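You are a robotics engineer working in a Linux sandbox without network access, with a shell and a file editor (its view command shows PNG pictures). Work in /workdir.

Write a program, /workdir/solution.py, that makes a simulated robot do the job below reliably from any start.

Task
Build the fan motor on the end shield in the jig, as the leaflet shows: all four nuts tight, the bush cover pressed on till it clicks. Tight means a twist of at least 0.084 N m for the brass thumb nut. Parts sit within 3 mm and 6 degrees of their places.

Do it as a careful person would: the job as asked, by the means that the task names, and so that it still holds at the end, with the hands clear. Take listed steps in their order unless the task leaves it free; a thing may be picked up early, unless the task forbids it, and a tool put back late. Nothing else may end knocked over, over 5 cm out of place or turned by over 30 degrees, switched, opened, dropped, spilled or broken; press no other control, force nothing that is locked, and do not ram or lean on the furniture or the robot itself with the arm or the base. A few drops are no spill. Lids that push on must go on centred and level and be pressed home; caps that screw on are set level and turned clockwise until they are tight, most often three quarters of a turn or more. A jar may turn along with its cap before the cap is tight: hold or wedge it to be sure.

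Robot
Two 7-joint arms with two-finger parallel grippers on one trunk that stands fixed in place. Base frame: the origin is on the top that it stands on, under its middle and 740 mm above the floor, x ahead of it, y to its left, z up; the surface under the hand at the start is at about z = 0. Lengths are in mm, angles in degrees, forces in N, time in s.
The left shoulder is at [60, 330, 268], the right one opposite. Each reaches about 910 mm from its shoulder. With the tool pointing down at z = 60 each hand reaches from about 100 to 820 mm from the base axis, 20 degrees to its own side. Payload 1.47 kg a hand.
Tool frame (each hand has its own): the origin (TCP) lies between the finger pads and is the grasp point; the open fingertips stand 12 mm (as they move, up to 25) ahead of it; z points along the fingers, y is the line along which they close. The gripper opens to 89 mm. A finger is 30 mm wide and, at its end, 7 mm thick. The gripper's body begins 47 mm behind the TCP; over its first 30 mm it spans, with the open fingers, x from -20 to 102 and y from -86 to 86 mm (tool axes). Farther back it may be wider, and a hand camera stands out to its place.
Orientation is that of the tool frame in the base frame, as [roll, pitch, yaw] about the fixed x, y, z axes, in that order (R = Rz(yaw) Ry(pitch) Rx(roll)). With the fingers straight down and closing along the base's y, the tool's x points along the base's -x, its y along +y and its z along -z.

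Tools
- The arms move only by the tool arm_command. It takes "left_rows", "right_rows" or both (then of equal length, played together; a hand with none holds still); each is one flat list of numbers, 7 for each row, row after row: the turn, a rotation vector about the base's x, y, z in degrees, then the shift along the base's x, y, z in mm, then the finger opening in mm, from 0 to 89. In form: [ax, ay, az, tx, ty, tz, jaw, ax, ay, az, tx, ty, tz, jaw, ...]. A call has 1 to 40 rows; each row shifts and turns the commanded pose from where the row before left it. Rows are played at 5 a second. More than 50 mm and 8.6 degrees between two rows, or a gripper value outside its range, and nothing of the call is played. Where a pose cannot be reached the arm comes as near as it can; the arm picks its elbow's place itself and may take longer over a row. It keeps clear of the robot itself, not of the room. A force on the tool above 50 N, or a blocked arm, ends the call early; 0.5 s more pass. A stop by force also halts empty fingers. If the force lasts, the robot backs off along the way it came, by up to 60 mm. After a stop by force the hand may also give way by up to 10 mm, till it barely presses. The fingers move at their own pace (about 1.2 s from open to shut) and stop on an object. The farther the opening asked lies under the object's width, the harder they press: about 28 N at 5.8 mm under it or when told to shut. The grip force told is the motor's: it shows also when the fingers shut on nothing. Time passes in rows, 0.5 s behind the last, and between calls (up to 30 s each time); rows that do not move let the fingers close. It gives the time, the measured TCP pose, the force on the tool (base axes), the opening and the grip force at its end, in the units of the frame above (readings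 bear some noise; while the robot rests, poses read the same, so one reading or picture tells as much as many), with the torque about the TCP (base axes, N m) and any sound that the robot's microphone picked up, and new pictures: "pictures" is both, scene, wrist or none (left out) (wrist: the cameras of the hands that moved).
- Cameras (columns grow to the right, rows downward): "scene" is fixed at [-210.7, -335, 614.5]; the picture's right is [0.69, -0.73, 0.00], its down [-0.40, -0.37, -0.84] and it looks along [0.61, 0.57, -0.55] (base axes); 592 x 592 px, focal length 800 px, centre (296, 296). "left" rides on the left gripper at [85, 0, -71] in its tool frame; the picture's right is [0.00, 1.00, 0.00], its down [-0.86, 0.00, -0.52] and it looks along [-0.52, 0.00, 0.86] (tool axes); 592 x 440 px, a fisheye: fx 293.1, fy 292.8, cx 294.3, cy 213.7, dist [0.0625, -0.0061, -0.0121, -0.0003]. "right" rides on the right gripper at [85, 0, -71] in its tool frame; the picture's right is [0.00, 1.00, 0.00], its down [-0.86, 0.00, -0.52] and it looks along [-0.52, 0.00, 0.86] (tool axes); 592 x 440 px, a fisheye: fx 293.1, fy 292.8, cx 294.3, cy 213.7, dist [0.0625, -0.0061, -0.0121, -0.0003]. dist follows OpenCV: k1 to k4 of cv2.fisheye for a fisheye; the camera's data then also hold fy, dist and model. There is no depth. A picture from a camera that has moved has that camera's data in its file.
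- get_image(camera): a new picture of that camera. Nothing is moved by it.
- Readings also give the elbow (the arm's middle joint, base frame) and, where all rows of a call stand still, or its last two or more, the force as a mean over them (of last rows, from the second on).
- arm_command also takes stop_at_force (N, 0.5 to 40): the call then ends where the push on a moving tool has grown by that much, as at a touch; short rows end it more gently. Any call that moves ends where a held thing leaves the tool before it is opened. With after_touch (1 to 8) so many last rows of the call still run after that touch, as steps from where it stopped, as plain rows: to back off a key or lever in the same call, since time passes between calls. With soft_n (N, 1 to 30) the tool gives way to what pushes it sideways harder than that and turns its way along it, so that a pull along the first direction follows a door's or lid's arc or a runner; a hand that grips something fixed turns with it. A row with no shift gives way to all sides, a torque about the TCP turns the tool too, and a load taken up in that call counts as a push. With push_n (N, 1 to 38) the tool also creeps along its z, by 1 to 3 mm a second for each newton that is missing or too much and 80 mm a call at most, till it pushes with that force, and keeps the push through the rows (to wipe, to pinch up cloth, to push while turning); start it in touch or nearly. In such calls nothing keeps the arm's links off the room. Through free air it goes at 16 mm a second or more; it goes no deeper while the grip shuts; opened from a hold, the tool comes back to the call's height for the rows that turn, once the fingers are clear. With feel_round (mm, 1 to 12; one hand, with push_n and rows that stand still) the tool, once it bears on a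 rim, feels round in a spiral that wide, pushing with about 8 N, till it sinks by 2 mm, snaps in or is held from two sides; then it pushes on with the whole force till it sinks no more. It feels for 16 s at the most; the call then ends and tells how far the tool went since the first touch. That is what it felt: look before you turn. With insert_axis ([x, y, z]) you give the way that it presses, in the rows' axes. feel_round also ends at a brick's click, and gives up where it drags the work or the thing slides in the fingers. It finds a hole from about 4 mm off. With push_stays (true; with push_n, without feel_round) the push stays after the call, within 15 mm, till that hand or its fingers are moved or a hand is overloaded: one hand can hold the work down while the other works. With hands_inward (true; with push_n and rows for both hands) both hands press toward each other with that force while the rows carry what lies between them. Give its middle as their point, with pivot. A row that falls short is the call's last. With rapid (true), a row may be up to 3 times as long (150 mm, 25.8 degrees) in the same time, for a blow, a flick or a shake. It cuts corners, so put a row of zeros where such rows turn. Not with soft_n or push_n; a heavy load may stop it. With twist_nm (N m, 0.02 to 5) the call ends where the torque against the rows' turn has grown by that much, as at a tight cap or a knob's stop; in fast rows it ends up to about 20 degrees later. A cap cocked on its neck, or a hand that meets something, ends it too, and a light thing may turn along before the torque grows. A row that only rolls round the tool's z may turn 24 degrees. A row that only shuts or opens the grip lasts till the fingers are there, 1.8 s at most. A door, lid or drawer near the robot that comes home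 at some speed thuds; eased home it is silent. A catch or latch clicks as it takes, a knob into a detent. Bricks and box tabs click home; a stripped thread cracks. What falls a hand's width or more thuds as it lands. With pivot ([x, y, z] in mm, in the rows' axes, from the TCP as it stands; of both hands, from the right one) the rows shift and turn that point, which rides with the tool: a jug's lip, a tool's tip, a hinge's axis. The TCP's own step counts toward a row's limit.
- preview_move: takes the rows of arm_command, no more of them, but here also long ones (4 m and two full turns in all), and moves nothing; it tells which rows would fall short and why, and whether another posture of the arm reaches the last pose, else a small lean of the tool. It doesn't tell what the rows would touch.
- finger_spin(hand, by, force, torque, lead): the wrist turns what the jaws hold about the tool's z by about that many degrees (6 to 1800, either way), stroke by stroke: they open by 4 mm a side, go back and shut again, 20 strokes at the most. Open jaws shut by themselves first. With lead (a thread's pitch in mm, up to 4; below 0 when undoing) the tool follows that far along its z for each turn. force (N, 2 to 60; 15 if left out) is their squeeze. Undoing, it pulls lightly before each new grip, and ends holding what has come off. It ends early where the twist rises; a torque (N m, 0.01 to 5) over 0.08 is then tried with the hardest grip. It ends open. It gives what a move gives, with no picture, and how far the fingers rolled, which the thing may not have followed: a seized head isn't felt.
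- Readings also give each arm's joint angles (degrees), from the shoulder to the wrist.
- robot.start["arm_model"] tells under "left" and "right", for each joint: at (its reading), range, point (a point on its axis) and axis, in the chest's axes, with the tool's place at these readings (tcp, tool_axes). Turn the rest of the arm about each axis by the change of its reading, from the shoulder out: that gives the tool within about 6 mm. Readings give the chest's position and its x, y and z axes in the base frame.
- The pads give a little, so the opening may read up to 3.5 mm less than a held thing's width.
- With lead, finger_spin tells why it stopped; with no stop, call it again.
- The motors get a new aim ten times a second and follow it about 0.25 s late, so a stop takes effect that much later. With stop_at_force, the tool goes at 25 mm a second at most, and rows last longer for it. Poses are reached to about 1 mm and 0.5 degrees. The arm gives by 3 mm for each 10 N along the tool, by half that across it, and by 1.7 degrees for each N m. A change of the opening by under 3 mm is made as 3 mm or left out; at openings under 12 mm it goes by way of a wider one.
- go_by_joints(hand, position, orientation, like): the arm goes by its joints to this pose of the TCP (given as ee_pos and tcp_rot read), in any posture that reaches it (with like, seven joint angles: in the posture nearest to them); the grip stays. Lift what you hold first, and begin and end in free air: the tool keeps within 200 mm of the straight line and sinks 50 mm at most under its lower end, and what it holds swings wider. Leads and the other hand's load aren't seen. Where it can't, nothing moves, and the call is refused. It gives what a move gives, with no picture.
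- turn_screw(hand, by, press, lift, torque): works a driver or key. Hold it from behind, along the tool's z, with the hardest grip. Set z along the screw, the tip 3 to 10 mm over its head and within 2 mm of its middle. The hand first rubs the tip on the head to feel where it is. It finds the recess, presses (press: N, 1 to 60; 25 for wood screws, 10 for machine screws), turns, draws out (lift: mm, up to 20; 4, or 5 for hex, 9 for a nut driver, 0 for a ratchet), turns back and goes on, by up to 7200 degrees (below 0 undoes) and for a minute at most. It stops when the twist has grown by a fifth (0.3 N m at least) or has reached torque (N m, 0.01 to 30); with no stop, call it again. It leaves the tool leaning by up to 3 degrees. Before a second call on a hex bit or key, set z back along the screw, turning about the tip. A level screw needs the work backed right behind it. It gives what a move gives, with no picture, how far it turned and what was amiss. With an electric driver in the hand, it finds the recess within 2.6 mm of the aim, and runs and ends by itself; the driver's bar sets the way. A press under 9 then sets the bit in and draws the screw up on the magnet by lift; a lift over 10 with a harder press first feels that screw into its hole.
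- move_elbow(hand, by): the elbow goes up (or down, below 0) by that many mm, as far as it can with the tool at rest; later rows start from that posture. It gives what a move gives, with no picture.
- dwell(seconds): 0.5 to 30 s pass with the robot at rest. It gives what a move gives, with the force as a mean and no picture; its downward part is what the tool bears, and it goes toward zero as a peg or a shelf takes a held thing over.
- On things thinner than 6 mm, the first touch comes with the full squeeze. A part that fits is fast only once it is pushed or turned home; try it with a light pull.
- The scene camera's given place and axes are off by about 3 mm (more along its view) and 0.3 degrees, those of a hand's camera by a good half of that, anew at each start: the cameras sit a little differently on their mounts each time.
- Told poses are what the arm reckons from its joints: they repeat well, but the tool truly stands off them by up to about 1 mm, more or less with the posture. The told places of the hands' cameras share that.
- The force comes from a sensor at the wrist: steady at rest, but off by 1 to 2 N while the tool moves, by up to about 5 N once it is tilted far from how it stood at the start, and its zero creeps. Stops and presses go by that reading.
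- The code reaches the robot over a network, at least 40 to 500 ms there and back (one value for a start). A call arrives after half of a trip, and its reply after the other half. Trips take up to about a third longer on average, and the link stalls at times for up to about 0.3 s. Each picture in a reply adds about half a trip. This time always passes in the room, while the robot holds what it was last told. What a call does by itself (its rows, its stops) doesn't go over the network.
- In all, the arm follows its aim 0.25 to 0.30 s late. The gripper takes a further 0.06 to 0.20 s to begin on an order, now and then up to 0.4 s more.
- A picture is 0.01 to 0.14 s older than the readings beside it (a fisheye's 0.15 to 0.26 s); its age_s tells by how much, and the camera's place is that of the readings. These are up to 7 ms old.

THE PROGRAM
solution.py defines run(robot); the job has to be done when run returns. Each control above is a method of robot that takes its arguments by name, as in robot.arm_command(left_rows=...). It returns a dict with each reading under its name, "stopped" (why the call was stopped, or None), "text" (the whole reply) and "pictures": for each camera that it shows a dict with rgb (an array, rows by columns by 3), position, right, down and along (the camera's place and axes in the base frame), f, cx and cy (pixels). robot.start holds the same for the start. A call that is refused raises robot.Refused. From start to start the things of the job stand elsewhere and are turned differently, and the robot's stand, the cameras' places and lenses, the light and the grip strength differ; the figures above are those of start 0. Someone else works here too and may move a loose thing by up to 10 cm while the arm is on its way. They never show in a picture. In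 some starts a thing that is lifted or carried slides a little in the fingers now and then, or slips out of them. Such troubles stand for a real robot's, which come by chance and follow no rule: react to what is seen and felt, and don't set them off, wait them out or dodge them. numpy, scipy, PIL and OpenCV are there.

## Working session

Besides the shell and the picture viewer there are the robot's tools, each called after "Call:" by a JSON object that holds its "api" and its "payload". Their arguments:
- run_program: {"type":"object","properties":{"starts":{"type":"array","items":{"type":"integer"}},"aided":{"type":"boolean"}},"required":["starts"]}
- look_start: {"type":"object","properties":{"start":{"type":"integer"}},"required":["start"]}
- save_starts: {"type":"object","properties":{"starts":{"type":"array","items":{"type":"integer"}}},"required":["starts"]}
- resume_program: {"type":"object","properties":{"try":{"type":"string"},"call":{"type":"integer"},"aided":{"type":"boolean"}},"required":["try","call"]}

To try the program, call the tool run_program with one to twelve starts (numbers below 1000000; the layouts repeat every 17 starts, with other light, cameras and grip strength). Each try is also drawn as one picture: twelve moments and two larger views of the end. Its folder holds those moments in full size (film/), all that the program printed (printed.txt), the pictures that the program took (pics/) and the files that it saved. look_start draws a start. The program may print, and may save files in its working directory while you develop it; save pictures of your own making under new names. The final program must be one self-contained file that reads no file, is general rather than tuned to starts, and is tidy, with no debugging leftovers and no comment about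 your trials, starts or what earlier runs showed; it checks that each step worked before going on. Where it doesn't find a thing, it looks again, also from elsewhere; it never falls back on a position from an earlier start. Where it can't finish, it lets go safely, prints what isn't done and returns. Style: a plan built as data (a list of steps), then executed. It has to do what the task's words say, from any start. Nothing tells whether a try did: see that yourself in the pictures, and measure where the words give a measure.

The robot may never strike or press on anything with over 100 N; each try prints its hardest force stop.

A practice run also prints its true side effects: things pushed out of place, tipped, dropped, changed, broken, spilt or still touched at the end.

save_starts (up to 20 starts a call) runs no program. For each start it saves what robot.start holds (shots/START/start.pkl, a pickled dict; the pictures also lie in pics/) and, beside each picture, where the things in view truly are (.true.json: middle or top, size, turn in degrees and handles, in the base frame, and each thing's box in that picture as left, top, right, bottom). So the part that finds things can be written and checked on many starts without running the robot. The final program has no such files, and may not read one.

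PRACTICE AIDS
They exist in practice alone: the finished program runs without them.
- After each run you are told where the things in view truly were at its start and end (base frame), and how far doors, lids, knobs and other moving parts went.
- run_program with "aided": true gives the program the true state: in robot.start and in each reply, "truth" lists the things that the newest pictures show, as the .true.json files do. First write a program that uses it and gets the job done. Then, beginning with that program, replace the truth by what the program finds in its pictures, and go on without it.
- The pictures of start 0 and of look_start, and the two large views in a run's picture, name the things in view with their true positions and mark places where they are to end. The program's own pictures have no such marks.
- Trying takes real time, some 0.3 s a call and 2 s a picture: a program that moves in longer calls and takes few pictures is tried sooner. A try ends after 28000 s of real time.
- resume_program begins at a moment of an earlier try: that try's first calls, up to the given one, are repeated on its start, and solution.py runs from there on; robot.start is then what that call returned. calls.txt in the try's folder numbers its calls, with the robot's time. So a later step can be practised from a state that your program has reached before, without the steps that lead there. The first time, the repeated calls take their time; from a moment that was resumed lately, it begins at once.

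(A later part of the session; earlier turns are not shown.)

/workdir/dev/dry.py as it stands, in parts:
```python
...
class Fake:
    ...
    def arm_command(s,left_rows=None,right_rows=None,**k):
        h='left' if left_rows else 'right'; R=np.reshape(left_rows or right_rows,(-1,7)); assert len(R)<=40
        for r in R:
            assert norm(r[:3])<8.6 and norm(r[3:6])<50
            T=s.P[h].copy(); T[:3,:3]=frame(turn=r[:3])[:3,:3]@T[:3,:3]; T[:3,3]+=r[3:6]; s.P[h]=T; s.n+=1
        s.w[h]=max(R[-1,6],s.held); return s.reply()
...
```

View /workdir/runs/034_start698/film.png

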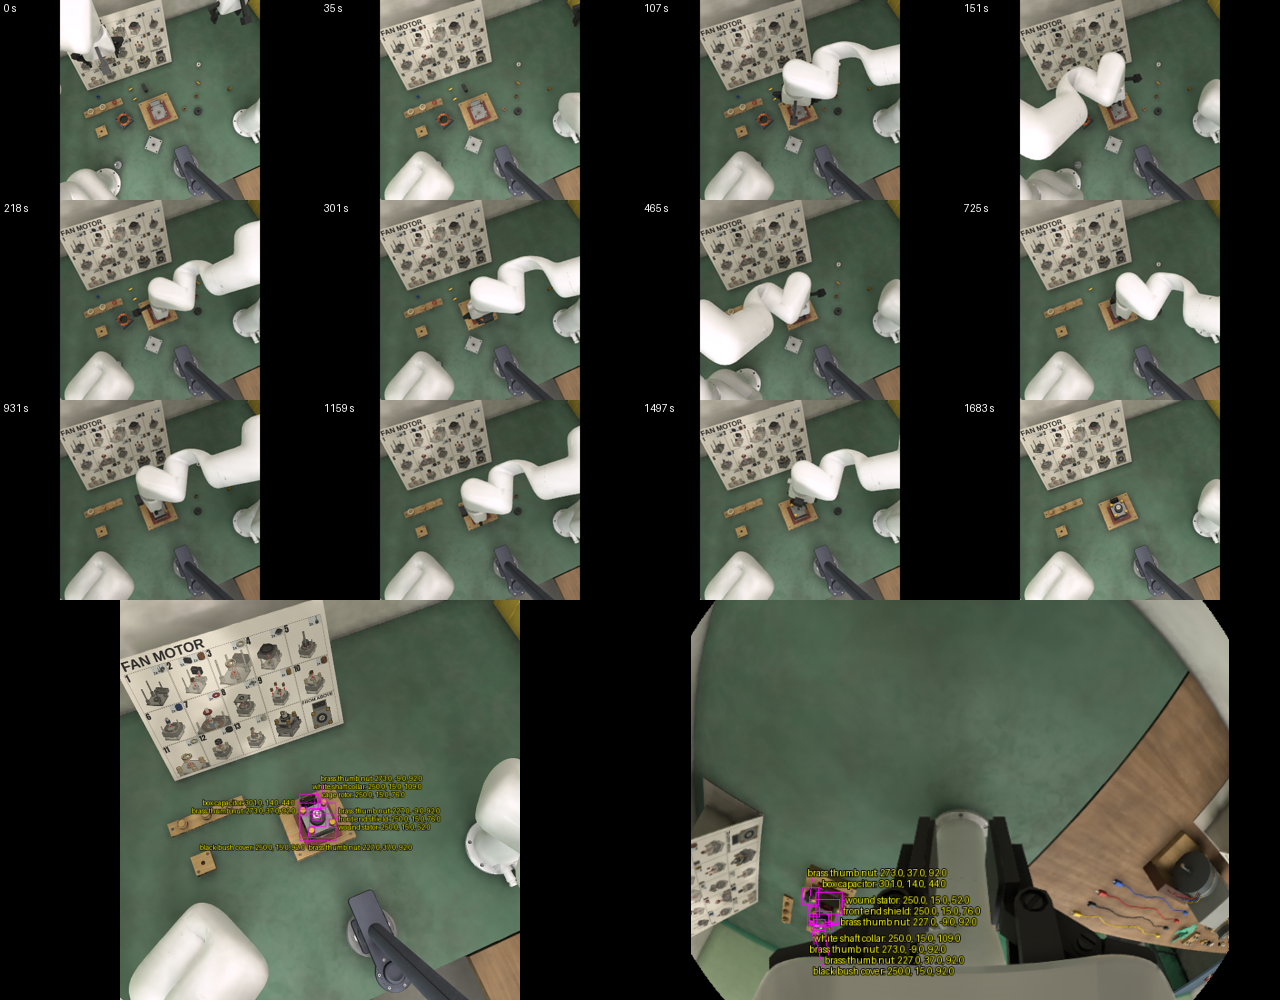

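Call:
{"api": "resume_program", "payload": {"try": "034_start698", "call": 230, "aided": true}}

```text
start 698: the program crashed; ended at 379 s after 3 calls; force stops 0; side effects: fm rotor is still touched; picture: runs/036_start698/film.png
truly, at the start (base frame, mm): bronze bush middle [259.0, -176.0, 7.0], turned 9.0 degrees; felt oil ring middle [370.0, 289.0, 23.0], turned -90.0 degrees; bronze bush middle [225.0, -99.0, 7.0], turned 45.0 degrees; felt oil ring middle [370.0, 234.0, 23.0], turned -90.0 degrees; wound stator middle [278.0, 166.0, 21.0], turned -69.0 degrees; cage rotor middle [109.0, 252.0, 50.0], turned -158.0 degrees; blue spacer middle [431.0, 240.0, 6.0], turned -87.0 degrees; red fibre washer middle [370.0, 179.0, 22.0], turned -90.0 degrees; front end shield middle [131.0, 88.0, 13.0], turned 136.0 degrees; white shaft collar middle [398.0, -253.0, 8.0], turned -118.0 degrees; box capacitor middle [385.0, 29.0, 16.0], turned -172.0 degrees; brass thumb nut middle [233.0, -334.0, 7.0], turned 111.0 degrees; brass thumb nut middle [408.0, 91.0, 7.0], turned -76.0 degrees; brass thumb nut middle [315.0, -213.0, 7.0], turned -156.0 degrees; brass thumb nut middle [355.0, 90.0, 7.0], turned -79.0 degrees; black bush cover middle [191.0, -152.0, 8.0], turned -108.0 degrees
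truly, at the end (base frame, mm): bronze bush middle [259.0, -176.0, 7.0], turned 9.0 degrees; felt oil ring middle [370.0, 289.0, 23.0], turned -90.0 degrees; bronze bush middle [249.0, 14.0, 31.0], turned 101.0 degrees; felt oil ring middle [249.0, 15.0, 32.0], turned 153.0 degrees; wound stator middle [250.0, 15.0, 52.0], turned -90.0 degrees; cage rotor middle [262.0, 71.0, 144.0], turned -126.0 degrees; blue spacer middle [431.0, 240.0, 6.0], turned -87.0 degrees; red fibre washer middle [370.0, 179.0, 22.0], turned -90.0 degrees; front end shield middle [131.0, 88.0, 13.0], turned 136.0 degrees; white shaft collar middle [398.0, -253.0, 8.0], turned -118.0 degrees; box capacitor middle [300.0, 14.0, 44.0], turned 90.0 degrees; brass thumb nut middle [233.0, -334.0, 7.0], turned 111.0 degrees; brass thumb nut middle [408.0, 91.0, 7.0], turned -76.0 degrees; brass thumb nut middle [315.0, -213.0, 7.0], turned -156.0 degrees; brass thumb nut middle [355.0, 90.0, 7.0], turned -79.0 degrees; black bush cover middle [191.0, -152.0, 8.0], turned -108.0 degrees
clock: 378.7
left_ee_pos: [285.2, 459.5, 340.1]
left_tcp_rot: [-180.0, -0.1, 30.0]
left_contact_force: [0.0, -0.7, -0.2]
left_moment: [0.1, 0.0, -0.01]
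left_width: 19.2
left_finger_force: 0.1
right_ee_pos: [262.9, 70.3, 198.7]
right_tcp_rot: [179.9, -0.1, 76.3]
right_contact_force: [0.0, 0.2, -2.2]
right_moment: [-0.04, 0.02, 0.01]
right_width: 8.1
right_finger_force: 28.2
felt oil ring [370.0, 289.0, 23.0] tilt 0 yaw -90.0 [20.0, 26.0]
bronze bush [249.0, 14.0, 31.0] tilt 5 yaw 101.0 [24.0, 39.0]
felt oil ring [249.0, 15.0, 32.0] tilt 0 yaw 153.0 [29.0, 35.0]
wound stator [250.0, 15.0, 52.0] tilt 0 yaw -90.0 [32.0, 73.0]
cage rotor [262.0, 70.0, 144.0] tilt 0 yaw -126.0 [94.0, 193.0]
box capacitor [300.0, 14.0, 44.0] tilt 25 yaw 90.0 [27.0, 62.0]
brass thumb nut [233.0, -334.0, 7.0] tilt 90 yaw 111.0 [0.0, 13.0]
brass thumb nut [408.0, 91.0, 7.0] tilt 90 yaw -76.0 [0.0, 13.0]
brass thumb nut [315.0, -213.0, 7.0] tilt 90 yaw -156.0 [0.0, 13.0]
brass thumb nut [355.0, 90.0, 7.0] tilt 90 yaw -79.0 [0.0, 13.0]
cage rotor [262.0, 71.0, 144.0] tilt 0 yaw -126.0 [94.0, 193.0]
Traceback (most recent call last):
  File "solution.py", line 8, in run
    raise SystemError('end of probe')
SystemError: end of probe
```

```bash
cd /workdir; awk 'NR>=95 && NR<=260 {printf "%s:%s:%s ", $1,$2,substr($4,1,3)}' runs/034_start698/calls.txt
```

```text
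95:156.8:pre 96:158.4:go_ 97:160.7:go_ 98:162.9:go_ 99:163.0:pre 100:163.1:pre 101:164.9:arm 102:165.1:pre 103:167.2:go_ 104:168.7:go_ 105:170.1:go_ 106:171.2:arm 107:172.5:pre 108:175.1:arm 109:176.7:arm 110:177.9:arm 111:179.7:arm 112:179.8:pre 113:181.6:go_ 114:182.6:arm 115:183.8:arm 116:187.8:arm 117:189.8:arm 118:206.9:arm 119:207.9:arm 120:209.5:arm 121:210.9:arm 122:211.9:arm 123:213.1:arm 124:216.3:arm 125:218.2:arm 126:220.8:arm 127:221.8:arm 128:222.1:pre 129:224.3:go_ 130:226.7:go_ 131:228.2:go_ 132:228.3:pre 133:228.4:pre 134:229.7:arm 135:229.8:pre 136:230.9:go_ 137:232.1:go_ 138:233.3:go_ 139:234.3:arm 140:234.6:pre 141:234.7:pre 142:236.7:go_ 143:237.7:arm 144:238.0:pre 145:240.6:arm 146:242.3:arm 147:243.6:arm 148:245.2:arm 149:245.4:pre 150:246.2:arm 151:248.6:go_ 152:249.6:arm 153:250.6:arm 154:254.2:arm 155:256.2:arm 156:257.5:arm 157:258.3:arm 158:259.3:arm 159:260.5:arm 160:261.7:arm 161:264.8:arm 162:267.6:arm 163:267.9:pre 164:270.3:go_ 165:272.0:go_ 166:272.1:pre 167:272.2:pre 168:274.8:arm 169:275.0:pre 170:277.4:go_ 171:279.8:go_ 172:282.2:go_ 173:284.0:arm 174:285.0:arm 175:288.3:pre 176:292.1:arm 177:293.5:arm 178:294.7:arm 179:297.2:arm 180:297.3:pre 181:298.5:arm 182:299.7:go_ 183:301.0:go_ 184:302.0:arm 185:303.4:arm 186:305.2:arm 187:314.1:arm 188:315.7:arm 189:318.5:arm 190:318.9:pre 191:321.3:go_ 192:322.9:go_ 193:324.4:go_ 194:324.6:pre 195:324.7:pre 196:324.8:pre 197:326.4:go_ 198:328.9:go_ 199:329.9:arm 200:332.5:pre 201:335.7:arm 202:337.1:arm 203:338.4:arm 204:340.4:arm 205:340.5:pre 206:341.8:go_ 207:343.2:go_ 208:344.8:arm 209:348.3:arm 210:349.5:arm 211:351.3:arm 212:351.5:pre 213:353.1:go_ 214:354.8:go_ 215:354.9:pre 216:355.0:pre 217:357.2:arm 218:357.3:pre 219:359.7:go_ 220:361.5:go_ 221:363.9:go_ 222:365.7:arm 223:368.4:pre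 224:371.6:arm 225:373.0:arm 226:374.3:arm 227:376.3:arm 228:376.4:pre 229:377.4:arm 230:378.7:go_ 231:379.8:go_ 232:380.8:arm 233:381.8:arm 234:384.0:arm 235:391.9:arm 236:393.2:arm 237:394.8:arm 238:395.0:pre 239:397.4:go_ 240:398.9:go_ 241:401.3:go_ 242:401.4:pre 243:401.5:pre 244:402.5:arm 245:402.7:pre 246:403.9:go_ 247:405.1:go_ 248:406.4:go_ 249:407.4:arm 250:408.7:pre 251:409.5:arm 252:412.1:arm 253:413.6:arm 254:414.8:arm 255:416.4:arm 256:416.6:pre 257:419.1:go_ 258:420.2:arm 259:421.4:arm 260:422.6:arm 
```

Call:
{"api": "resume_program", "payload": {"try": "034_start698", "call": 127, "aided": true}}

```text
start 698: the program crashed; ended at 222 s after 3 calls; force stops 0; side effects: none; picture: runs/037_start698/film.png
truly, at the start (base frame, mm): bronze bush middle [259.0, -176.0, 7.0], turned 9.0 degrees; felt oil ring middle [370.0, 289.0, 23.0], turned -90.0 degrees; bronze bush middle [225.0, -99.0, 7.0], turned 45.0 degrees; felt oil ring middle [370.0, 234.0, 23.0], turned -90.0 degrees; wound stator middle [278.0, 166.0, 21.0], turned -69.0 degrees; cage rotor middle [109.0, 252.0, 50.0], turned -158.0 degrees; blue spacer middle [431.0, 240.0, 6.0], turned -87.0 degrees; red fibre washer middle [370.0, 179.0, 22.0], turned -90.0 degrees; front end shield middle [131.0, 88.0, 13.0], turned 136.0 degrees; white shaft collar middle [398.0, -253.0, 8.0], turned -118.0 degrees; box capacitor middle [385.0, 29.0, 16.0], turned -172.0 degrees; brass thumb nut middle [233.0, -334.0, 7.0], turned 111.0 degrees; brass thumb nut middle [408.0, 91.0, 7.0], turned -76.0 degrees; brass thumb nut middle [315.0, -213.0, 7.0], turned -156.0 degrees; brass thumb nut middle [355.0, 90.0, 7.0], turned -79.0 degrees; black bush cover middle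 [191.0, -152.0, 8.0], turned -108.0 degrees
truly, at the end (base frame, mm): bronze bush middle [259.0, -176.0, 7.0], turned 9.0 degrees; felt oil ring middle [370.0, 289.0, 23.0], turned -90.0 degrees; bronze bush middle [249.0, 14.0, 31.0], turned 102.0 degrees; felt oil ring middle [370.0, 234.0, 23.0], turned -90.0 degrees; wound stator middle [278.0, 166.0, 21.0], turned -69.0 degrees; cage rotor middle [109.0, 252.0, 50.0], turned -158.0 degrees; blue spacer middle [431.0, 240.0, 6.0], turned -87.0 degrees; red fibre washer middle [370.0, 179.0, 22.0], turned -90.0 degrees; front end shield middle [131.0, 88.0, 13.0], turned 136.0 degrees; white shaft collar middle [398.0, -253.0, 8.0], turned -118.0 degrees; box capacitor middle [301.0, 14.0, 44.0], turned 90.0 degrees; brass thumb nut middle [233.0, -334.0, 7.0], turned 111.0 degrees; brass thumb nut middle [408.0, 91.0, 7.0], turned -76.0 degrees; brass thumb nut middle [315.0, -213.0, 7.0], turned -156.0 degrees; brass thumb nut middle [355.0, 90.0, 7.0], turned -79.0 degrees; black bush cover middle [191.0, -152.0, 8.0], turned -108.0 degrees
clock: 221.8
left_ee_pos: [285.5, 459.8, 339.4]
left_tcp_rot: [-179.8, 0.0, 29.9]
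left_contact_force: [-0.4, -0.1, -0.3]
left_moment: [0.01, -0.07, 0.0]
left_width: 26.7
left_finger_force: 0.1
right_ee_pos: [250.2, 12.5, 140.2]
right_tcp_rot: [179.7, -0.6, 88.1]
right_contact_force: [0.0, 0.0, -0.3]
right_moment: [0.0, 0.01, 0.01]
right_width: 11.5
right_finger_force: 0.1
felt oil ring [370.0, 289.0, 23.0] tilt 0 yaw -90.0 [20.0, 26.0]
bronze bush [249.0, 14.0, 31.0] tilt 5 yaw 102.0 [24.0, 39.0]
felt oil ring [370.0, 234.0, 23.0] tilt 0 yaw -90.0 [20.0, 26.0]
cage rotor [109.0, 252.0, 50.0] tilt 0 yaw -158.0 [0.0, 99.0]
box capacitor [301.0, 14.0, 44.0] tilt 26 yaw 90.0 [27.0, 62.0]
brass thumb nut [233.0, -334.0, 7.0] tilt 90 yaw 111.0 [0.0, 13.0]
brass thumb nut [408.0, 91.0, 7.0] tilt 90 yaw -76.0 [0.0, 13.0]
brass thumb nut [315.0, -213.0, 7.0] tilt 90 yaw -156.0 [0.0, 13.0]
brass thumb nut [355.0, 90.0, 7.0] tilt 90 yaw -79.0 [0.0, 13.0]
Traceback (most recent call last):
  File "solution.py", line 8, in run
    raise SystemError('end of probe')
SystemError: end of probe
```

Call:
{"api": "resume_program", "payload": {"try": "034_start698", "call": 118, "aided": true}}

```text
start 698: the program crashed; ended at 208 s after 3 calls; force stops 0; side effects: fm bush is still touched; picture: runs/038_start698/film.png
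truly, at the start (base frame, mm): bronze bush middle [259.0, -176.0, 7.0], turned 9.0 degrees; felt oil ring middle [370.0, 289.0, 23.0], turned -90.0 degrees; bronze bush middle [225.0, -99.0, 7.0], turned 45.0 degrees; felt oil ring middle [370.0, 234.0, 23.0], turned -90.0 degrees; wound stator middle [278.0, 166.0, 21.0], turned -69.0 degrees; cage rotor middle [109.0, 252.0, 50.0], turned -158.0 degrees; blue spacer middle [431.0, 240.0, 6.0], turned -87.0 degrees; red fibre washer middle [370.0, 179.0, 22.0], turned -90.0 degrees; front end shield middle [131.0, 88.0, 13.0], turned 136.0 degrees; white shaft collar middle [398.0, -253.0, 8.0], turned -118.0 degrees; box capacitor middle [385.0, 29.0, 16.0], turned -172.0 degrees; brass thumb nut middle [233.0, -334.0, 7.0], turned 111.0 degrees; brass thumb nut middle [408.0, 91.0, 7.0], turned -76.0 degrees; brass thumb nut middle [315.0, -213.0, 7.0], turned -156.0 degrees; brass thumb nut middle [355.0, 90.0, 7.0], turned -79.0 degrees; black bush cover middle [191.0, -152.0, 8.0], turned -108.0 degrees
truly, at the end (base frame, mm): bronze bush middle [259.0, -176.0, 7.0], turned 9.0 degrees; felt oil ring middle [370.0, 289.0, 23.0], turned -90.0 degrees; bronze bush middle [249.0, 13.0, 32.0], turned 103.0 degrees; felt oil ring middle [370.0, 234.0, 23.0], turned -90.0 degrees; wound stator middle [278.0, 166.0, 21.0], turned -69.0 degrees; cage rotor middle [109.0, 252.0, 50.0], turned -158.0 degrees; blue spacer middle [431.0, 240.0, 6.0], turned -87.0 degrees; red fibre washer middle [370.0, 179.0, 22.0], turned -90.0 degrees; front end shield middle [131.0, 88.0, 13.0], turned 136.0 degrees; white shaft collar middle [398.0, -253.0, 8.0], turned -118.0 degrees; box capacitor middle [296.0, 13.0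, 40.0], turned 90.0 degrees; brass thumb nut middle [408.0, 91.0, 7.0], turned -76.0 degrees; brass thumb nut middle [315.0, -213.0, 7.0], turned -156.0 degrees; brass thumb nut middle [355.0, 90.0, 7.0], turned -79.0 degrees; black bush cover middle [191.0, -152.0, 8.0], turned -108.0 degrees; rear end shield middle [263.0, 14.0, 58.0], turned -90.0 degrees
clock: 206.9
left_ee_pos: [285.4, 459.7, 339.5]
left_tcp_rot: [-179.8, -0.1, 29.9]
left_contact_force: [-0.2, -0.1, -0.3]
left_mean force: [-0.36, 0.01, -0.22]
left_moment: [0.03, -0.05, 0.0]
left_width: 26.7
left_finger_force: 0.1
right_ee_pos: [249.5, 11.8, 55.8]
right_tcp_rot: [179.4, -0.4, 88.0]
right_contact_force: [8.4, -4.2, 10.1]
right_mean force: [0.62, -1.06, 7.57]
right_moment: [-0.07, -0.17, 0.07]
right_width: 15.5
right_finger_force: 28.0
the right tool went since the first touch: [-1.4, -0.5, -3.6]
felt oil ring [370.0, 289.0, 23.0] tilt 0 yaw -90.0 [20.0, 26.0]
bronze bush [249.0, 13.0, 32.0] tilt 1 yaw 103.0 [25.0, 38.0]
felt oil ring [370.0, 234.0, 23.0] tilt 0 yaw -90.0 [20.0, 26.0]
cage rotor [109.0, 252.0, 50.0] tilt 0 yaw -158.0 [0.0, 99.0]
box capacitor [296.0, 13.0, 40.0] tilt 0 yaw 90.0 [24.0, 55.0]
brass thumb nut [233.0, -334.0, 7.0] tilt 90 yaw 111.0 [0.0, 13.0]
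brass thumb nut [408.0, 91.0, 7.0] tilt 90 yaw -76.0 [0.0, 13.0]
brass thumb nut [315.0, -213.0, 7.0] tilt 90 yaw -156.0 [0.0, 13.0]
brass thumb nut [355.0, 90.0, 7.0] tilt 90 yaw -79.0 [0.0, 13.0]
rear end shield [263.0, 14.0, 58.0] tilt 0 yaw -90.0 [20.0, 95.0]
Traceback (most recent call last):
  File "solution.py", line 8, in run
    raise SystemError('end of probe')
SystemError: end of probe
```

Call:
{"api": "resume_program", "payload": {"try": "034_start698", "call": 122, "aided": true}}

```text
start 698: the program crashed; ended at 212 s after 3 calls; force stops 0; side effects: none; picture: runs/039_start698/film.png
truly, at the start (base frame, mm): bronze bush middle [259.0, -176.0, 7.0], turned 9.0 degrees; felt oil ring middle [370.0, 289.0, 23.0], turned -90.0 degrees; bronze bush middle [225.0, -99.0, 7.0], turned 45.0 degrees; felt oil ring middle [370.0, 234.0, 23.0], turned -90.0 degrees; wound stator middle [278.0, 166.0, 21.0], turned -69.0 degrees; cage rotor middle [109.0, 252.0, 50.0], turned -158.0 degrees; blue spacer middle [431.0, 240.0, 6.0], turned -87.0 degrees; red fibre washer middle [370.0, 179.0, 22.0], turned -90.0 degrees; front end shield middle [131.0, 88.0, 13.0], turned 136.0 degrees; white shaft collar middle [398.0, -253.0, 8.0], turned -118.0 degrees; box capacitor middle [385.0, 29.0, 16.0], turned -172.0 degrees; brass thumb nut middle [233.0, -334.0, 7.0], turned 111.0 degrees; brass thumb nut middle [408.0, 91.0, 7.0], turned -76.0 degrees; brass thumb nut middle [315.0, -213.0, 7.0], turned -156.0 degrees; brass thumb nut middle [355.0, 90.0, 7.0], turned -79.0 degrees; black bush cover middle [191.0, -152.0, 8.0], turned -108.0 degrees
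truly, at the end (base frame, mm): bronze bush middle [259.0, -176.0, 7.0], turned 9.0 degrees; felt oil ring middle [370.0, 289.0, 23.0], turned -90.0 degrees; bronze bush middle [249.0, 14.0, 32.0], turned 103.0 degrees; felt oil ring middle [370.0, 234.0, 23.0], turned -90.0 degrees; wound stator middle [278.0, 166.0, 21.0], turned -69.0 degrees; cage rotor middle [109.0, 252.0, 50.0], turned -158.0 degrees; blue spacer middle [431.0, 240.0, 6.0], turned -87.0 degrees; red fibre washer middle [370.0, 179.0, 22.0], turned -90.0 degrees; front end shield middle [131.0, 88.0, 13.0], turned 136.0 degrees; white shaft collar middle [398.0, -253.0, 8.0], turned -118.0 degrees; box capacitor middle [301.0, 13.0, 44.0], turned 90.0 degrees; brass thumb nut middle [408.0, 91.0, 7.0], turned -76.0 degrees; brass thumb nut middle [315.0, -213.0, 7.0], turned -156.0 degrees; brass thumb nut middle [355.0, 90.0, 7.0], turned -79.0 degrees; black bush cover middle [191.0, -152.0, 8.0], turned -108.0 degrees; rear end shield middle [264.0, 14.0, 58.0], turned -90.0 degrees
clock: 211.9
left_ee_pos: [285.5, 459.8, 339.4]
left_tcp_rot: [-179.8, 0.0, 29.9]
left_contact_force: [-0.2, 0.0, -0.1]
left_moment: [0.0, -0.04, 0.0]
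left_width: 26.7
left_finger_force: 0.1
right_ee_pos: [249.8, 11.3, 71.8]
right_tcp_rot: [179.4, -0.5, 88.0]
right_contact_force: [0.3, 0.0, -0.2]
right_moment: [-0.01, 0.04, 0.01]
right_width: 21.7
right_finger_force: 0.1
felt oil ring [370.0, 289.0, 23.0] tilt 0 yaw -90.0 [20.0, 26.0]
bronze bush [249.0, 14.0, 32.0] tilt 1 yaw 103.0 [25.0, 38.0]
felt oil ring [370.0, 234.0, 23.0] tilt 0 yaw -90.0 [20.0, 26.0]
cage rotor [109.0, 252.0, 50.0] tilt 0 yaw -158.0 [0.0, 99.0]
box capacitor [301.0, 13.0, 44.0] tilt 28 yaw 90.0 [27.0, 62.0]
brass thumb nut [408.0, 91.0, 7.0] tilt 90 yaw -76.0 [0.0, 13.0]
brass thumb nut [315.0, -213.0, 7.0] tilt 90 yaw -156.0 [0.0, 13.0]
brass thumb nut [355.0, 90.0, 7.0] tilt 90 yaw -79.0 [0.0, 13.0]
rear end shield [264.0, 14.0, 58.0] tilt 0 yaw -90.0 [20.0, 95.0]
Traceback (most recent call last):
  File "solution.py", line 8, in run
    raise SystemError('end of probe')
SystemError: end of probe
```

```bash
cd /workdir; ls runs/038_start698/pics runs/039_start698/pics runs/039_start698/film; python3 -c "
from PIL import Image
import glob
fs=[sorted(glob.glob(f'runs/{r}_start698/pics/*{c}.png'))[-1] for r in ('038','039') for c in ('right','scene')]
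print(fs)
W=Image.new('RGB',(1184,1032))
for i,f in enumerate(fs):
    im=Image.open(f); W.paste(im,((i//2)*592,(i%2)*440))
W.save('dev/x.png')"
```

```text
runs/038_start698/pics:
146_left.json
146_left.png
147_right.json
147_right.png
148_scene.json
148_scene.png

runs/039_start698/film:
00_190s.png
01_190s.png
02_207s.png
03_207s.png
04_207s.png
05_207s.png
06_212s.png
07_212s.png
08_212s.png
09_212s.png
10_212s.png
11_212s.png

runs/039_start698/pics:
151_left.json
151_left.png
152_right.json
152_right.png
153_scene.json
153_scene.png
['runs/038_start698/pics/147_right.png', 'runs/038_start698/pics/148_scene.png', 'runs/039_start698/pics/152_right.png', 'runs/039_start698/pics/153_scene.png']
```

View /workdir/dev/x.png

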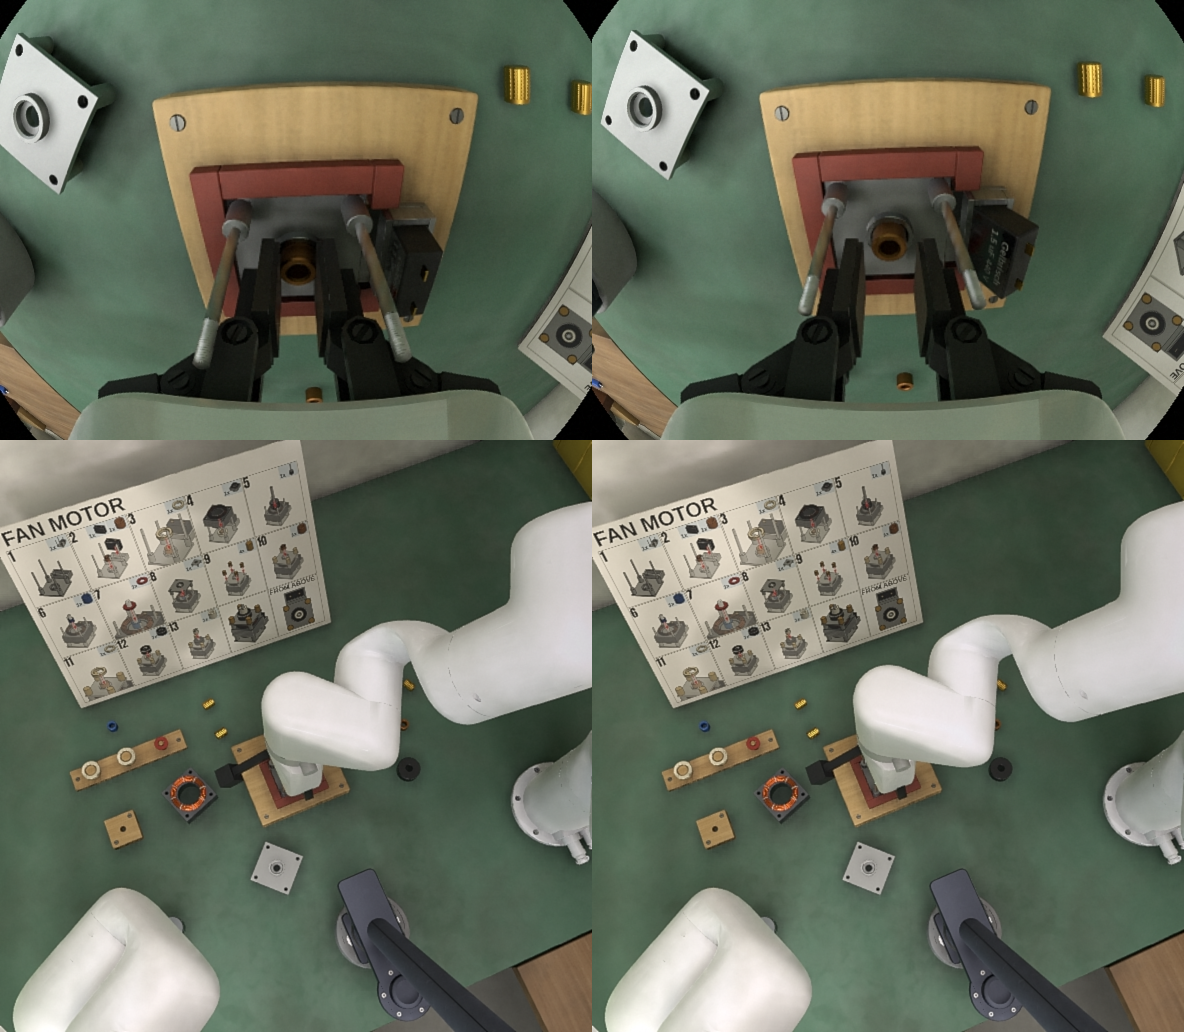

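Call:
{"api": "resume_program", "payload": {"try": "034_start698", "call": 120, "aided": true}}

```text
start 698: the program crashed; ended at 210 s after 3 calls; force stops 0; side effects: none; picture: runs/040_start698/film.png
truly, at the start (base frame, mm): bronze bush middle [259.0, -176.0, 7.0], turned 9.0 degrees; felt oil ring middle [370.0, 289.0, 23.0], turned -90.0 degrees; bronze bush middle [225.0, -99.0, 7.0], turned 45.0 degrees; felt oil ring middle [370.0, 234.0, 23.0], turned -90.0 degrees; wound stator middle [278.0, 166.0, 21.0], turned -69.0 degrees; cage rotor middle [109.0, 252.0, 50.0], turned -158.0 degrees; blue spacer middle [431.0, 240.0, 6.0], turned -87.0 degrees; red fibre washer middle [370.0, 179.0, 22.0], turned -90.0 degrees; front end shield middle [131.0, 88.0, 13.0], turned 136.0 degrees; white shaft collar middle [398.0, -253.0, 8.0], turned -118.0 degrees; box capacitor middle [385.0, 29.0, 16.0], turned -172.0 degrees; brass thumb nut middle [233.0, -334.0, 7.0], turned 111.0 degrees; brass thumb nut middle [408.0, 91.0, 7.0], turned -76.0 degrees; brass thumb nut middle [315.0, -213.0, 7.0], turned -156.0 degrees; brass thumb nut middle [355.0, 90.0, 7.0], turned -79.0 degrees; black bush cover middle [191.0, -152.0, 8.0], turned -108.0 degrees
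truly, at the end (base frame, mm): bronze bush middle [259.0, -176.0, 7.0], turned 9.0 degrees; felt oil ring middle [370.0, 289.0, 23.0], turned -90.0 degrees; bronze bush middle [249.0, 13.0, 32.0], turned 103.0 degrees; felt oil ring middle [370.0, 234.0, 23.0], turned -90.0 degrees; wound stator middle [278.0, 166.0, 21.0], turned -69.0 degrees; cage rotor middle [109.0, 252.0, 50.0], turned -158.0 degrees; blue spacer middle [431.0, 240.0, 6.0], turned -87.0 degrees; red fibre washer middle [370.0, 179.0, 22.0], turned -90.0 degrees; front end shield middle [131.0, 88.0, 13.0], turned 136.0 degrees; white shaft collar middle [398.0, -253.0, 8.0], turned -118.0 degrees; box capacitor middle [296.0, 13.0, 40.0], turned 90.0 degrees; brass thumb nut middle [408.0, 91.0, 7.0], turned -76.0 degrees; brass thumb nut middle [315.0, -213.0, 7.0], turned -156.0 degrees; brass thumb nut middle [355.0, 90.0, 7.0], turned -79.0 degrees; black bush cover middle [191.0, -152.0, 8.0], turned -108.0 degrees; rear end shield middle [264.0, 14.0, 58.0], turned -90.0 degrees
clock: 209.5
left_ee_pos: [285.5, 459.8, 339.4]
left_tcp_rot: [-179.8, 0.0, 29.9]
left_contact_force: [-0.4, 0.1, -0.1]
left_mean force: [-0.34, -0.03, -0.22]
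left_moment: [-0.01, -0.06, -0.01]
left_width: 26.7
left_finger_force: 0.1
right_ee_pos: [249.5, 11.8, 55.6]
right_tcp_rot: [179.4, -0.5, 88.3]
right_contact_force: [0.0, 0.1, -0.1]
right_mean force: [0.25, -0.05, -0.1]
right_moment: [-0.02, 0.0, 0.01]
right_width: 21.7
right_finger_force: 0.0
felt oil ring [370.0, 289.0, 23.0] tilt 0 yaw -90.0 [20.0, 26.0]
bronze bush [249.0, 13.0, 32.0] tilt 1 yaw 103.0 [25.0, 38.0]
felt oil ring [370.0, 234.0, 23.0] tilt 0 yaw -90.0 [20.0, 26.0]
cage rotor [109.0, 252.0, 50.0] tilt 0 yaw -158.0 [0.0, 99.0]
box capacitor [296.0, 13.0, 40.0] tilt 0 yaw 90.0 [24.0, 55.0]
brass thumb nut [408.0, 91.0, 7.0] tilt 90 yaw -76.0 [0.0, 13.0]
brass thumb nut [315.0, -213.0, 7.0] tilt 90 yaw -156.0 [0.0, 13.0]
brass thumb nut [355.0, 90.0, 7.0] tilt 90 yaw -79.0 [0.0, 13.0]
rear end shield [264.0, 14.0, 58.0] tilt 0 yaw -90.0 [20.0, 95.0]
Traceback (most recent call last):
  File "solution.py", line 8, in run
    raise SystemError('end of probe')
SystemError: end of probe
```

```bash
cd /workdir; cat > solution.py <<'E'
def cap(robot, tag):
    for t in robot.get_image(camera='right').get('truth') or []:
        if 'capac' in t['name'] or 'rear' in t['name']: print(tag, t['name'], t['centre'], 'tilt', t['tilt'])
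def run(robot):
    cap(robot, 'start')
    r = robot.dwell(seconds=4); cap(robot, 'dwelt')
    for i in range(8):
        r = robot.arm_command(right_rows=[0,0,0,0,0,2,21.4]); print(r['right_ee_pos'], r['right_contact_force']); cap(robot, i)
    raise SystemError('end of probe')
E
```

```text
(no output)
```

Call:
{"api": "resume_program", "payload": {"try": "034_start698", "call": 120, "aided": true}}

```text
start 698: the program crashed; ended at 222 s after 19 calls; force stops 0; side effects: none; picture: runs/041_start698/film.png
truly, at the start (base frame, mm): bronze bush middle [259.0, -176.0, 7.0], turned 9.0 degrees; felt oil ring middle [370.0, 289.0, 23.0], turned -90.0 degrees; bronze bush middle [225.0, -99.0, 7.0], turned 45.0 degrees; felt oil ring middle [370.0, 234.0, 23.0], turned -90.0 degrees; wound stator middle [278.0, 166.0, 21.0], turned -69.0 degrees; cage rotor middle [109.0, 252.0, 50.0], turned -158.0 degrees; blue spacer middle [431.0, 240.0, 6.0], turned -87.0 degrees; red fibre washer middle [370.0, 179.0, 22.0], turned -90.0 degrees; front end shield middle [131.0, 88.0, 13.0], turned 136.0 degrees; white shaft collar middle [398.0, -253.0, 8.0], turned -118.0 degrees; box capacitor middle [385.0, 29.0, 16.0], turned -172.0 degrees; brass thumb nut middle [233.0, -334.0, 7.0], turned 111.0 degrees; brass thumb nut middle [408.0, 91.0, 7.0], turned -76.0 degrees; brass thumb nut middle [315.0, -213.0, 7.0], turned -156.0 degrees; brass thumb nut middle [355.0, 90.0, 7.0], turned -79.0 degrees; black bush cover middle [191.0, -152.0, 8.0], turned -108.0 degrees
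truly, at the end (base frame, mm): bronze bush middle [259.0, -176.0, 7.0], turned 9.0 degrees; felt oil ring middle [370.0, 289.0, 23.0], turned -90.0 degrees; bronze bush middle [250.0, 13.0, 32.0], turned 103.0 degrees; felt oil ring middle [370.0, 234.0, 23.0], turned -90.0 degrees; wound stator middle [278.0, 166.0, 21.0], turned -69.0 degrees; cage rotor middle [109.0, 252.0, 50.0], turned -158.0 degrees; blue spacer middle [431.0, 240.0, 6.0], turned -87.0 degrees; red fibre washer middle [370.0, 179.0, 22.0], turned -90.0 degrees; front end shield middle [131.0, 88.0, 13.0], turned 136.0 degrees; white shaft collar middle [398.0, -253.0, 8.0], turned -118.0 degrees; box capacitor middle [296.0, 13.0, 40.0], turned 90.0 degrees; brass thumb nut middle [408.0, 91.0, 7.0], turned -76.0 degrees; brass thumb nut middle [315.0, -213.0, 7.0], turned -156.0 degrees; brass thumb nut middle [355.0, 90.0, 7.0], turned -79.0 degrees; black bush cover middle [191.0, -152.0, 8.0], turned -108.0 degrees; rear end shield middle [264.0, 14.0, 58.0], turned -90.0 degrees
start box capacitor [296.0, 13.0, 40.0] tilt 0
start rear end shield [264.0, 14.0, 58.0] tilt 0
dwelt box capacitor [296.0, 13.0, 40.0] tilt 0
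dwelt rear end shield [264.0, 14.0, 58.0] tilt 0
[245.8, 11.2, 55.1] [5.2, 1.0, -0.4]
0 box capacitor [296.0, 13.0, 40.0] tilt 0
0 rear end shield [263.0, 14.0, 58.0] tilt 0
[245.7, 11.1, 56.8] [4.4, 1.3, -0.7]
1 box capacitor [295.0, 13.0, 43.0] tilt 3
1 rear end shield [262.0, 14.0, 60.0] tilt 3
[245.0, 11.1, 58.6] [3.8, 0.5, -0.8]
2 box capacitor [294.0, 13.0, 46.0] tilt 5
2 rear end shield [260.0, 14.0, 61.0] tilt 5
[244.7, 10.6, 60.5] [3.4, -0.1, -0.6]
3 box capacitor [293.0, 13.0, 48.0] tilt 7
3 rear end shield [259.0, 14.0, 62.0] tilt 7
[244.6, 10.3, 61.8] [2.7, -0.2, -0.8]
4 box capacitor [293.0, 13.0, 49.0] tilt 7
4 rear end shield [259.0, 14.0, 63.0] tilt 7
[244.2, 10.8, 63.8] [2.6, -0.5, -0.8]
5 box capacitor [293.0, 13.0, 49.0] tilt 8
5 rear end shield [259.0, 14.0, 63.0] tilt 8
[243.8, 11.0, 65.6] [2.2, -0.4, -0.7]
6 box capacitor [292.0, 13.0, 51.0] tilt 9
6 rear end shield [257.0, 14.0, 64.0] tilt 9
[243.2, 10.2, 67.6] [0.0, 0.0, -0.3]
7 box capacitor [296.0, 13.0, 40.0] tilt 0
7 rear end shield [264.0, 14.0, 58.0] tilt 0
Traceback (most recent call last):
  File "solution.py", line 9, in run
    raise SystemError('end of probe')
SystemError: end of probe
```

```bash
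cd /workdir; cat > solution.py <<'E'
def show(tag, r):
    print(tag, r['clock'], r['right_ee_pos'], r['right_tcp_rot'], 'F', r['right_contact_force'], 'M', r['right_moment'], r['right_width'], r['right_joint angles'], r.get('stopped'), [l for l in r['text'].split('\n') if not l.startswith(('left_','right_','chest','clock','truth'))])
def run(robot):
    show('start', robot.start)
    show('dwell', robot.dwell(seconds=1))
    show('rise', robot.arm_command(right_rows=[0,0,0,0,0,1.25,0]*2))
    show('dwell', robot.dwell(seconds=1))
    show('still', robot.arm_command(right_rows=[0,0,0,0,0,0,0]*2))
    show('open', robot.arm_command(right_rows=[0,0,0,0,0,0,21.4]))
    show('dwell', robot.dwell(seconds=1))
    show('still', robot.arm_command(right_rows=[0,0,0,0,0,0,21.4]*2))
    show('tiny', robot.arm_command(right_rows=[0,0,0,0,0,0.1,21.4]))
    show('rise', robot.arm_command(right_rows=[0,0,0,0,0,2,21.4]))
    raise SystemError('end of probe')
E
```

```text
(no output)
```

Call:
{"api": "resume_program", "payload": {"try": "034_start698", "call": 118, "aided": true}}

```text
start 698: the program crashed; ended at 218 s after 9 calls; force stops 0; side effects: fm rear is still touched; fm bush is still touched; picture: runs/042_start698/film.png
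truly, at the start (base frame, mm): bronze bush middle [259.0, -176.0, 7.0], turned 9.0 degrees; felt oil ring middle [370.0, 289.0, 23.0], turned -90.0 degrees; bronze bush middle [225.0, -99.0, 7.0], turned 45.0 degrees; felt oil ring middle [370.0, 234.0, 23.0], turned -90.0 degrees; wound stator middle [278.0, 166.0, 21.0], turned -69.0 degrees; cage rotor middle [109.0, 252.0, 50.0], turned -158.0 degrees; blue spacer middle [431.0, 240.0, 6.0], turned -87.0 degrees; red fibre washer middle [370.0, 179.0, 22.0], turned -90.0 degrees; front end shield middle [131.0, 88.0, 13.0], turned 136.0 degrees; white shaft collar middle [398.0, -253.0, 8.0], turned -118.0 degrees; box capacitor middle [385.0, 29.0, 16.0], turned -172.0 degrees; brass thumb nut middle [233.0, -334.0, 7.0], turned 111.0 degrees; brass thumb nut middle [408.0, 91.0, 7.0], turned -76.0 degrees; brass thumb nut middle [315.0, -213.0, 7.0], turned -156.0 degrees; brass thumb nut middle [355.0, 90.0, 7.0], turned -79.0 degrees; black bush cover middle [191.0, -152.0, 8.0], turned -108.0 degrees
truly, at the end (base frame, mm): bronze bush middle [259.0, -176.0, 7.0], turned 9.0 degrees; felt oil ring middle [370.0, 289.0, 23.0], turned -90.0 degrees; bronze bush middle [249.0, 13.0, 32.0], turned 103.0 degrees; felt oil ring middle [370.0, 234.0, 23.0], turned -90.0 degrees; wound stator middle [278.0, 166.0, 21.0], turned -69.0 degrees; cage rotor middle [109.0, 252.0, 50.0], turned -158.0 degrees; blue spacer middle [431.0, 240.0, 6.0], turned -87.0 degrees; red fibre washer middle [370.0, 179.0, 22.0], turned -90.0 degrees; front end shield middle [131.0, 88.0, 13.0], turned 136.0 degrees; white shaft collar middle [398.0, -253.0, 8.0], turned -118.0 degrees; box capacitor middle [296.0, 13.0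, 41.0], turned 90.0 degrees; brass thumb nut middle [408.0, 91.0, 7.0], turned -76.0 degrees; brass thumb nut middle [315.0, -213.0, 7.0], turned -156.0 degrees; brass thumb nut middle [355.0, 90.0, 7.0], turned -79.0 degrees; black bush cover middle [191.0, -152.0, 8.0], turned -108.0 degrees; rear end shield middle [263.0, 14.0, 58.0], turned -90.0 degrees
start 206.9 [249.5, 11.8, 55.8] [179.4, -0.4, 88.0] F [8.4, -4.2, 10.1] M [-0.07, -0.17, 0.07] 15.5 [56.0, 3.6, 5.1, 145.8, -1.4, 30.0, -25.8] None ["right joints allow a turn about the tool's z of: [200.0, -150.0]", 'the right tool went since the first touch: [-1.4, -0.5, -3.6]']
dwell 208.5 [249.5, 11.9, 55.8] [179.4, -0.4, 87.9] F [8.3, -4.1, 10.0] M [-0.09, -0.2, 0.05] 15.5 [56.0, 3.7, 5.1, 145.7, -1.4, 30.0, -25.7] None []
rise 209.6 [249.5, 11.9, 55.7] [179.4, -0.4, 88.3] F [9.3, -2.3, 5.8] M [-0.07, -0.19, -0.12] 15.5 [55.9, 3.7, 5.2, 145.8, -1.4, 30.0, -26.0] None ["right joints allow a turn about the tool's z of: [200.0, -150.0]"]
dwell 211.2 [249.5, 11.9, 55.7] [179.3, -0.4, 88.3] F [9.3, -2.2, 5.7] M [-0.08, -0.2, -0.09] 15.5 [55.9, 3.7, 5.2, 145.8, -1.5, 29.9, -26.0] None []
still 212.2 [249.5, 11.9, 55.7] [179.3, -0.4, 88.3] F [9.2, -2.1, 5.8] M [-0.08, -0.22, -0.08] 15.5 [55.9, 3.7, 5.2, 145.8, -1.5, 29.9, -26.0] None ["right joints allow a turn about the tool's z of: [200.0, -150.0]"]
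open 213.8 [249.5, 11.9, 55.7] [179.3, -0.4, 88.3] F [0.0, 0.1, 0.1] M [-0.02, 0.0, 0.01] 21.7 [55.8, 3.7, 5.3, 145.8, -1.5, 29.9, -26.0] None ["right joints allow a turn about the tool's z of: [200.0, -150.0]"]
dwell 215.4 [249.5, 11.9, 55.7] [179.3, -0.4, 88.3] F [0.1, 0.2, 0.0] M [-0.03, 0.02, 0.01] 21.7 [55.8, 3.7, 5.3, 145.8, -1.5, 29.9, -26.0] None []
still 216.4 [249.5, 11.9, 55.7] [179.3, -0.4, 88.3] F [0.1, 0.2, 0.0] M [-0.04, 0.01, 0.01] 21.7 [55.8, 3.7, 5.3, 145.8, -1.5, 29.9, -26.0] None ["right joints allow a turn about the tool's z of: [200.0, -150.0]"]
tiny 217.3 [246.1, 11.3, 53.8] [179.7, -0.3, 88.6] F [3.9, -0.3, 2.3] M [-0.02, -0.12, 0.0] 22.3 [55.8, 3.8, 5.5, 146.0, -1.0, 29.8, -26.4] None ["right joints allow a turn about the tool's z of: [200.0, -150.0]"]
rise 218.1 [246.0, 11.3, 54.3] [179.7, -0.3, 88.7] F [4.9, 1.5, -1.0] M [0.0, -0.1, 0.02] 22.9 [55.8, 3.6, 5.5, 146.1, -0.9, 29.9, -26.5] None ["right joints allow a turn about the tool's z of: [200.0, -150.0]"]
Traceback (most recent call last):
  File "solution.py", line 14, in run
    raise SystemError('end of probe')
SystemError: end of probe
```

```bash
cd /workdir; cat dev/probe7.py; echo ------; cat dev/probe6.py; echo -----; cat runs/034_start694/printed.txt; ls runs/034_start694; grep -n "borne\|GIVE" src/*.py
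```

```text
def _show(arm, tag):
    arm.look(); log(tag, [(x['name'][:5], x['centre'], x['tilt'], x['foot_top_z']) for x in _S.truth if x['name'][:4] in ('felt', 'bron', 'box ') and norm(np.subtract(x['centre'][:2], (328, 186))) < 60])
def _run(robot):
    job = Job(robot); arm = job.left; step = PLAN[2]; jig = frame((328.3, 186.2, 0), (0, 0, -45))
    job.bench = Bench(job.arms, jig, jig @ frame((225, -28, 0)), [s.part for s in PLAN])
    arm.jaw = 24.6; hold = holds(FELT.resting()[0][0], True)[0]; arm.hold = replace(hold, width=26.8)
    _show(arm, 'BEFORE'); arm.push(step.force, step.reaches[0]); log('height', job.height(arm, step)); _show(arm, 'PUSHED')
    job.pat_down(arm, step); _show(arm, 'PATTED'); job.withdraw(arm); _show(arm, 'CLEAR')
_wrapped = run
def run(robot):
    _wrapped(robot)
    raise SystemError('end of probe')
------
_S.drops = {}; _S.first = 99
_way_in = Job.way_in
def _drop(job, arm, release, step):
    way = _way_in(job, arm, release, step); k = PLAN.index(step)
    if _S.drops.get(k, 0) >= 2 or k < _S.first: return way
    _S.drops[k] = _S.drops.get(k, 0) + 1; mode = _S.rng.choice(list('ABCCDDF')); entry = way[0]
    over = raised(entry, arm.pose[2, 3] - entry[2, 3]); here = arm.aim
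    goal = {'A': here, 'B': frame((over - here)[:3, 3] * _S.rng.uniform(.4, .9)) @ here, 'C': over, 'D': raised(entry, 15), 'F': raised(entry, 45)}[mode]
    if mode in 'DF': arm.follow([over])
    if stride(goal, arm.pose) > 2: arm.follow([goal], 10)
    log(' DROP', k, step.part.name, mode, apply(inv(job.bench.motor.pose), arm.load.middle))
    jaw, hold = arm.jaw, arm.hold; arm.hold = None; arm.grip(hold.width + 4); arm.rest(2); arm.hold = hold
    arm.grip(jaw); arm.rest(3); log('NOT LOST?'); return way
Job.way_in = _drop
_retake = Job.retake
def _where(job, arm, part, tag):
    _S.tag = 'jig'; arm.look()
    for x in _S.truth:
        p = apply(inv(job.bench.motor.pose), x['centre'])
        if _N.get(x['name']) is part and norm(p[:2]) < 110: log(' ' + tag, part.name, p, 'tilt', x['tilt'], 'z', x['foot_top_z'])
def _rt(job, arm, hold, release, step):
    r = _retake(job, arm, hold, release, step); log(' RETAKE', r, arm.width)
    _where(job, arm, step.part, 'LIES')
    if not r: raise Impasse('probe: lost')
    return r
Job.retake = _rt
_holds = holds
def holds(thing, useful, cramped=False):
    if _S.shaft and thing.part is ROTOR and thing.lying and not _S.planning: return [h for h in _holds(thing, useful, cramped) if h.width < 10]
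    return _holds(thing, useful, cramped)
_S.shaft = _S.planning = False
_handy = Bench.is_handy
def _h(*a):
    _S.planning = True
    try: return _handy(*a)
    finally: _S.planning = False
Bench.is_handy = _h
def _run(robot):
    _S.rng = np.random.default_rng(int(abs(robot.start['pictures']['scene']['rgb'].astype(int).sum())))
    job = Job(robot); job.survey([s.part for s in PLAN]); b = job.bench
    try:
        if any(t.lying for t in b.of_kind(ROTOR)):
            _S.shaft = True
            for _ in range(3):
                thing, move = job.approach(PLAN[4]); job.take(thing, move); job.set_down(move.arm, move.release)
            _S.shaft = False; job.approach(PLAN[4])
        else:
            natural = abs(wrap(bearing(b.motor.pose[:3, 0]), 90)) > 30 and abs(b.motor.pose[1, 3] - 186) < 8
            _S.first = 99 if natural else 1
            for step in PLAN[:3] if natural else PLAN[1:3]:
                job.carry_out(step); _where(job, max(job.arms, key=lambda a: stride(a.pose, a.home)), step.part, 'DONE')
    except (Impasse, *job.troubles) as e: print('Stopped', e); log('STOPPED', e)
_wrapped = run
def run(robot):
    _wrapped(robot)
    raise SystemError('end of probe')
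-----
Trying again: the washer has slipped.
Trying again: the washer is not clearly seen.
Trying again: the washer is not clearly seen.
Trying again: the washer is not clearly seen.
Trying again: the washer is not clearly seen.
Trying again: the washer is not clearly seen.
Trying again: the washer is not clearly seen.
Trying again: the washer is not clearly seen.
Stopped: the washer is not clearly seen. Not fitted: washer, front shield, nut, nut, nut, nut, bush, felt ring, cover, collar.
calls.txt
film.png
printed.txt
solution.py
src/d_arm.py:86:        self.borne = reply[f"{self.name}_contact_force"][2]
src/f_job.py:3:GIVE = 0.25                 # how far the arm gives along the tool, in mm for each newton
src/f_job.py:310:        arm.rise(GIVE * max(arm.borne, 0), 2)
```

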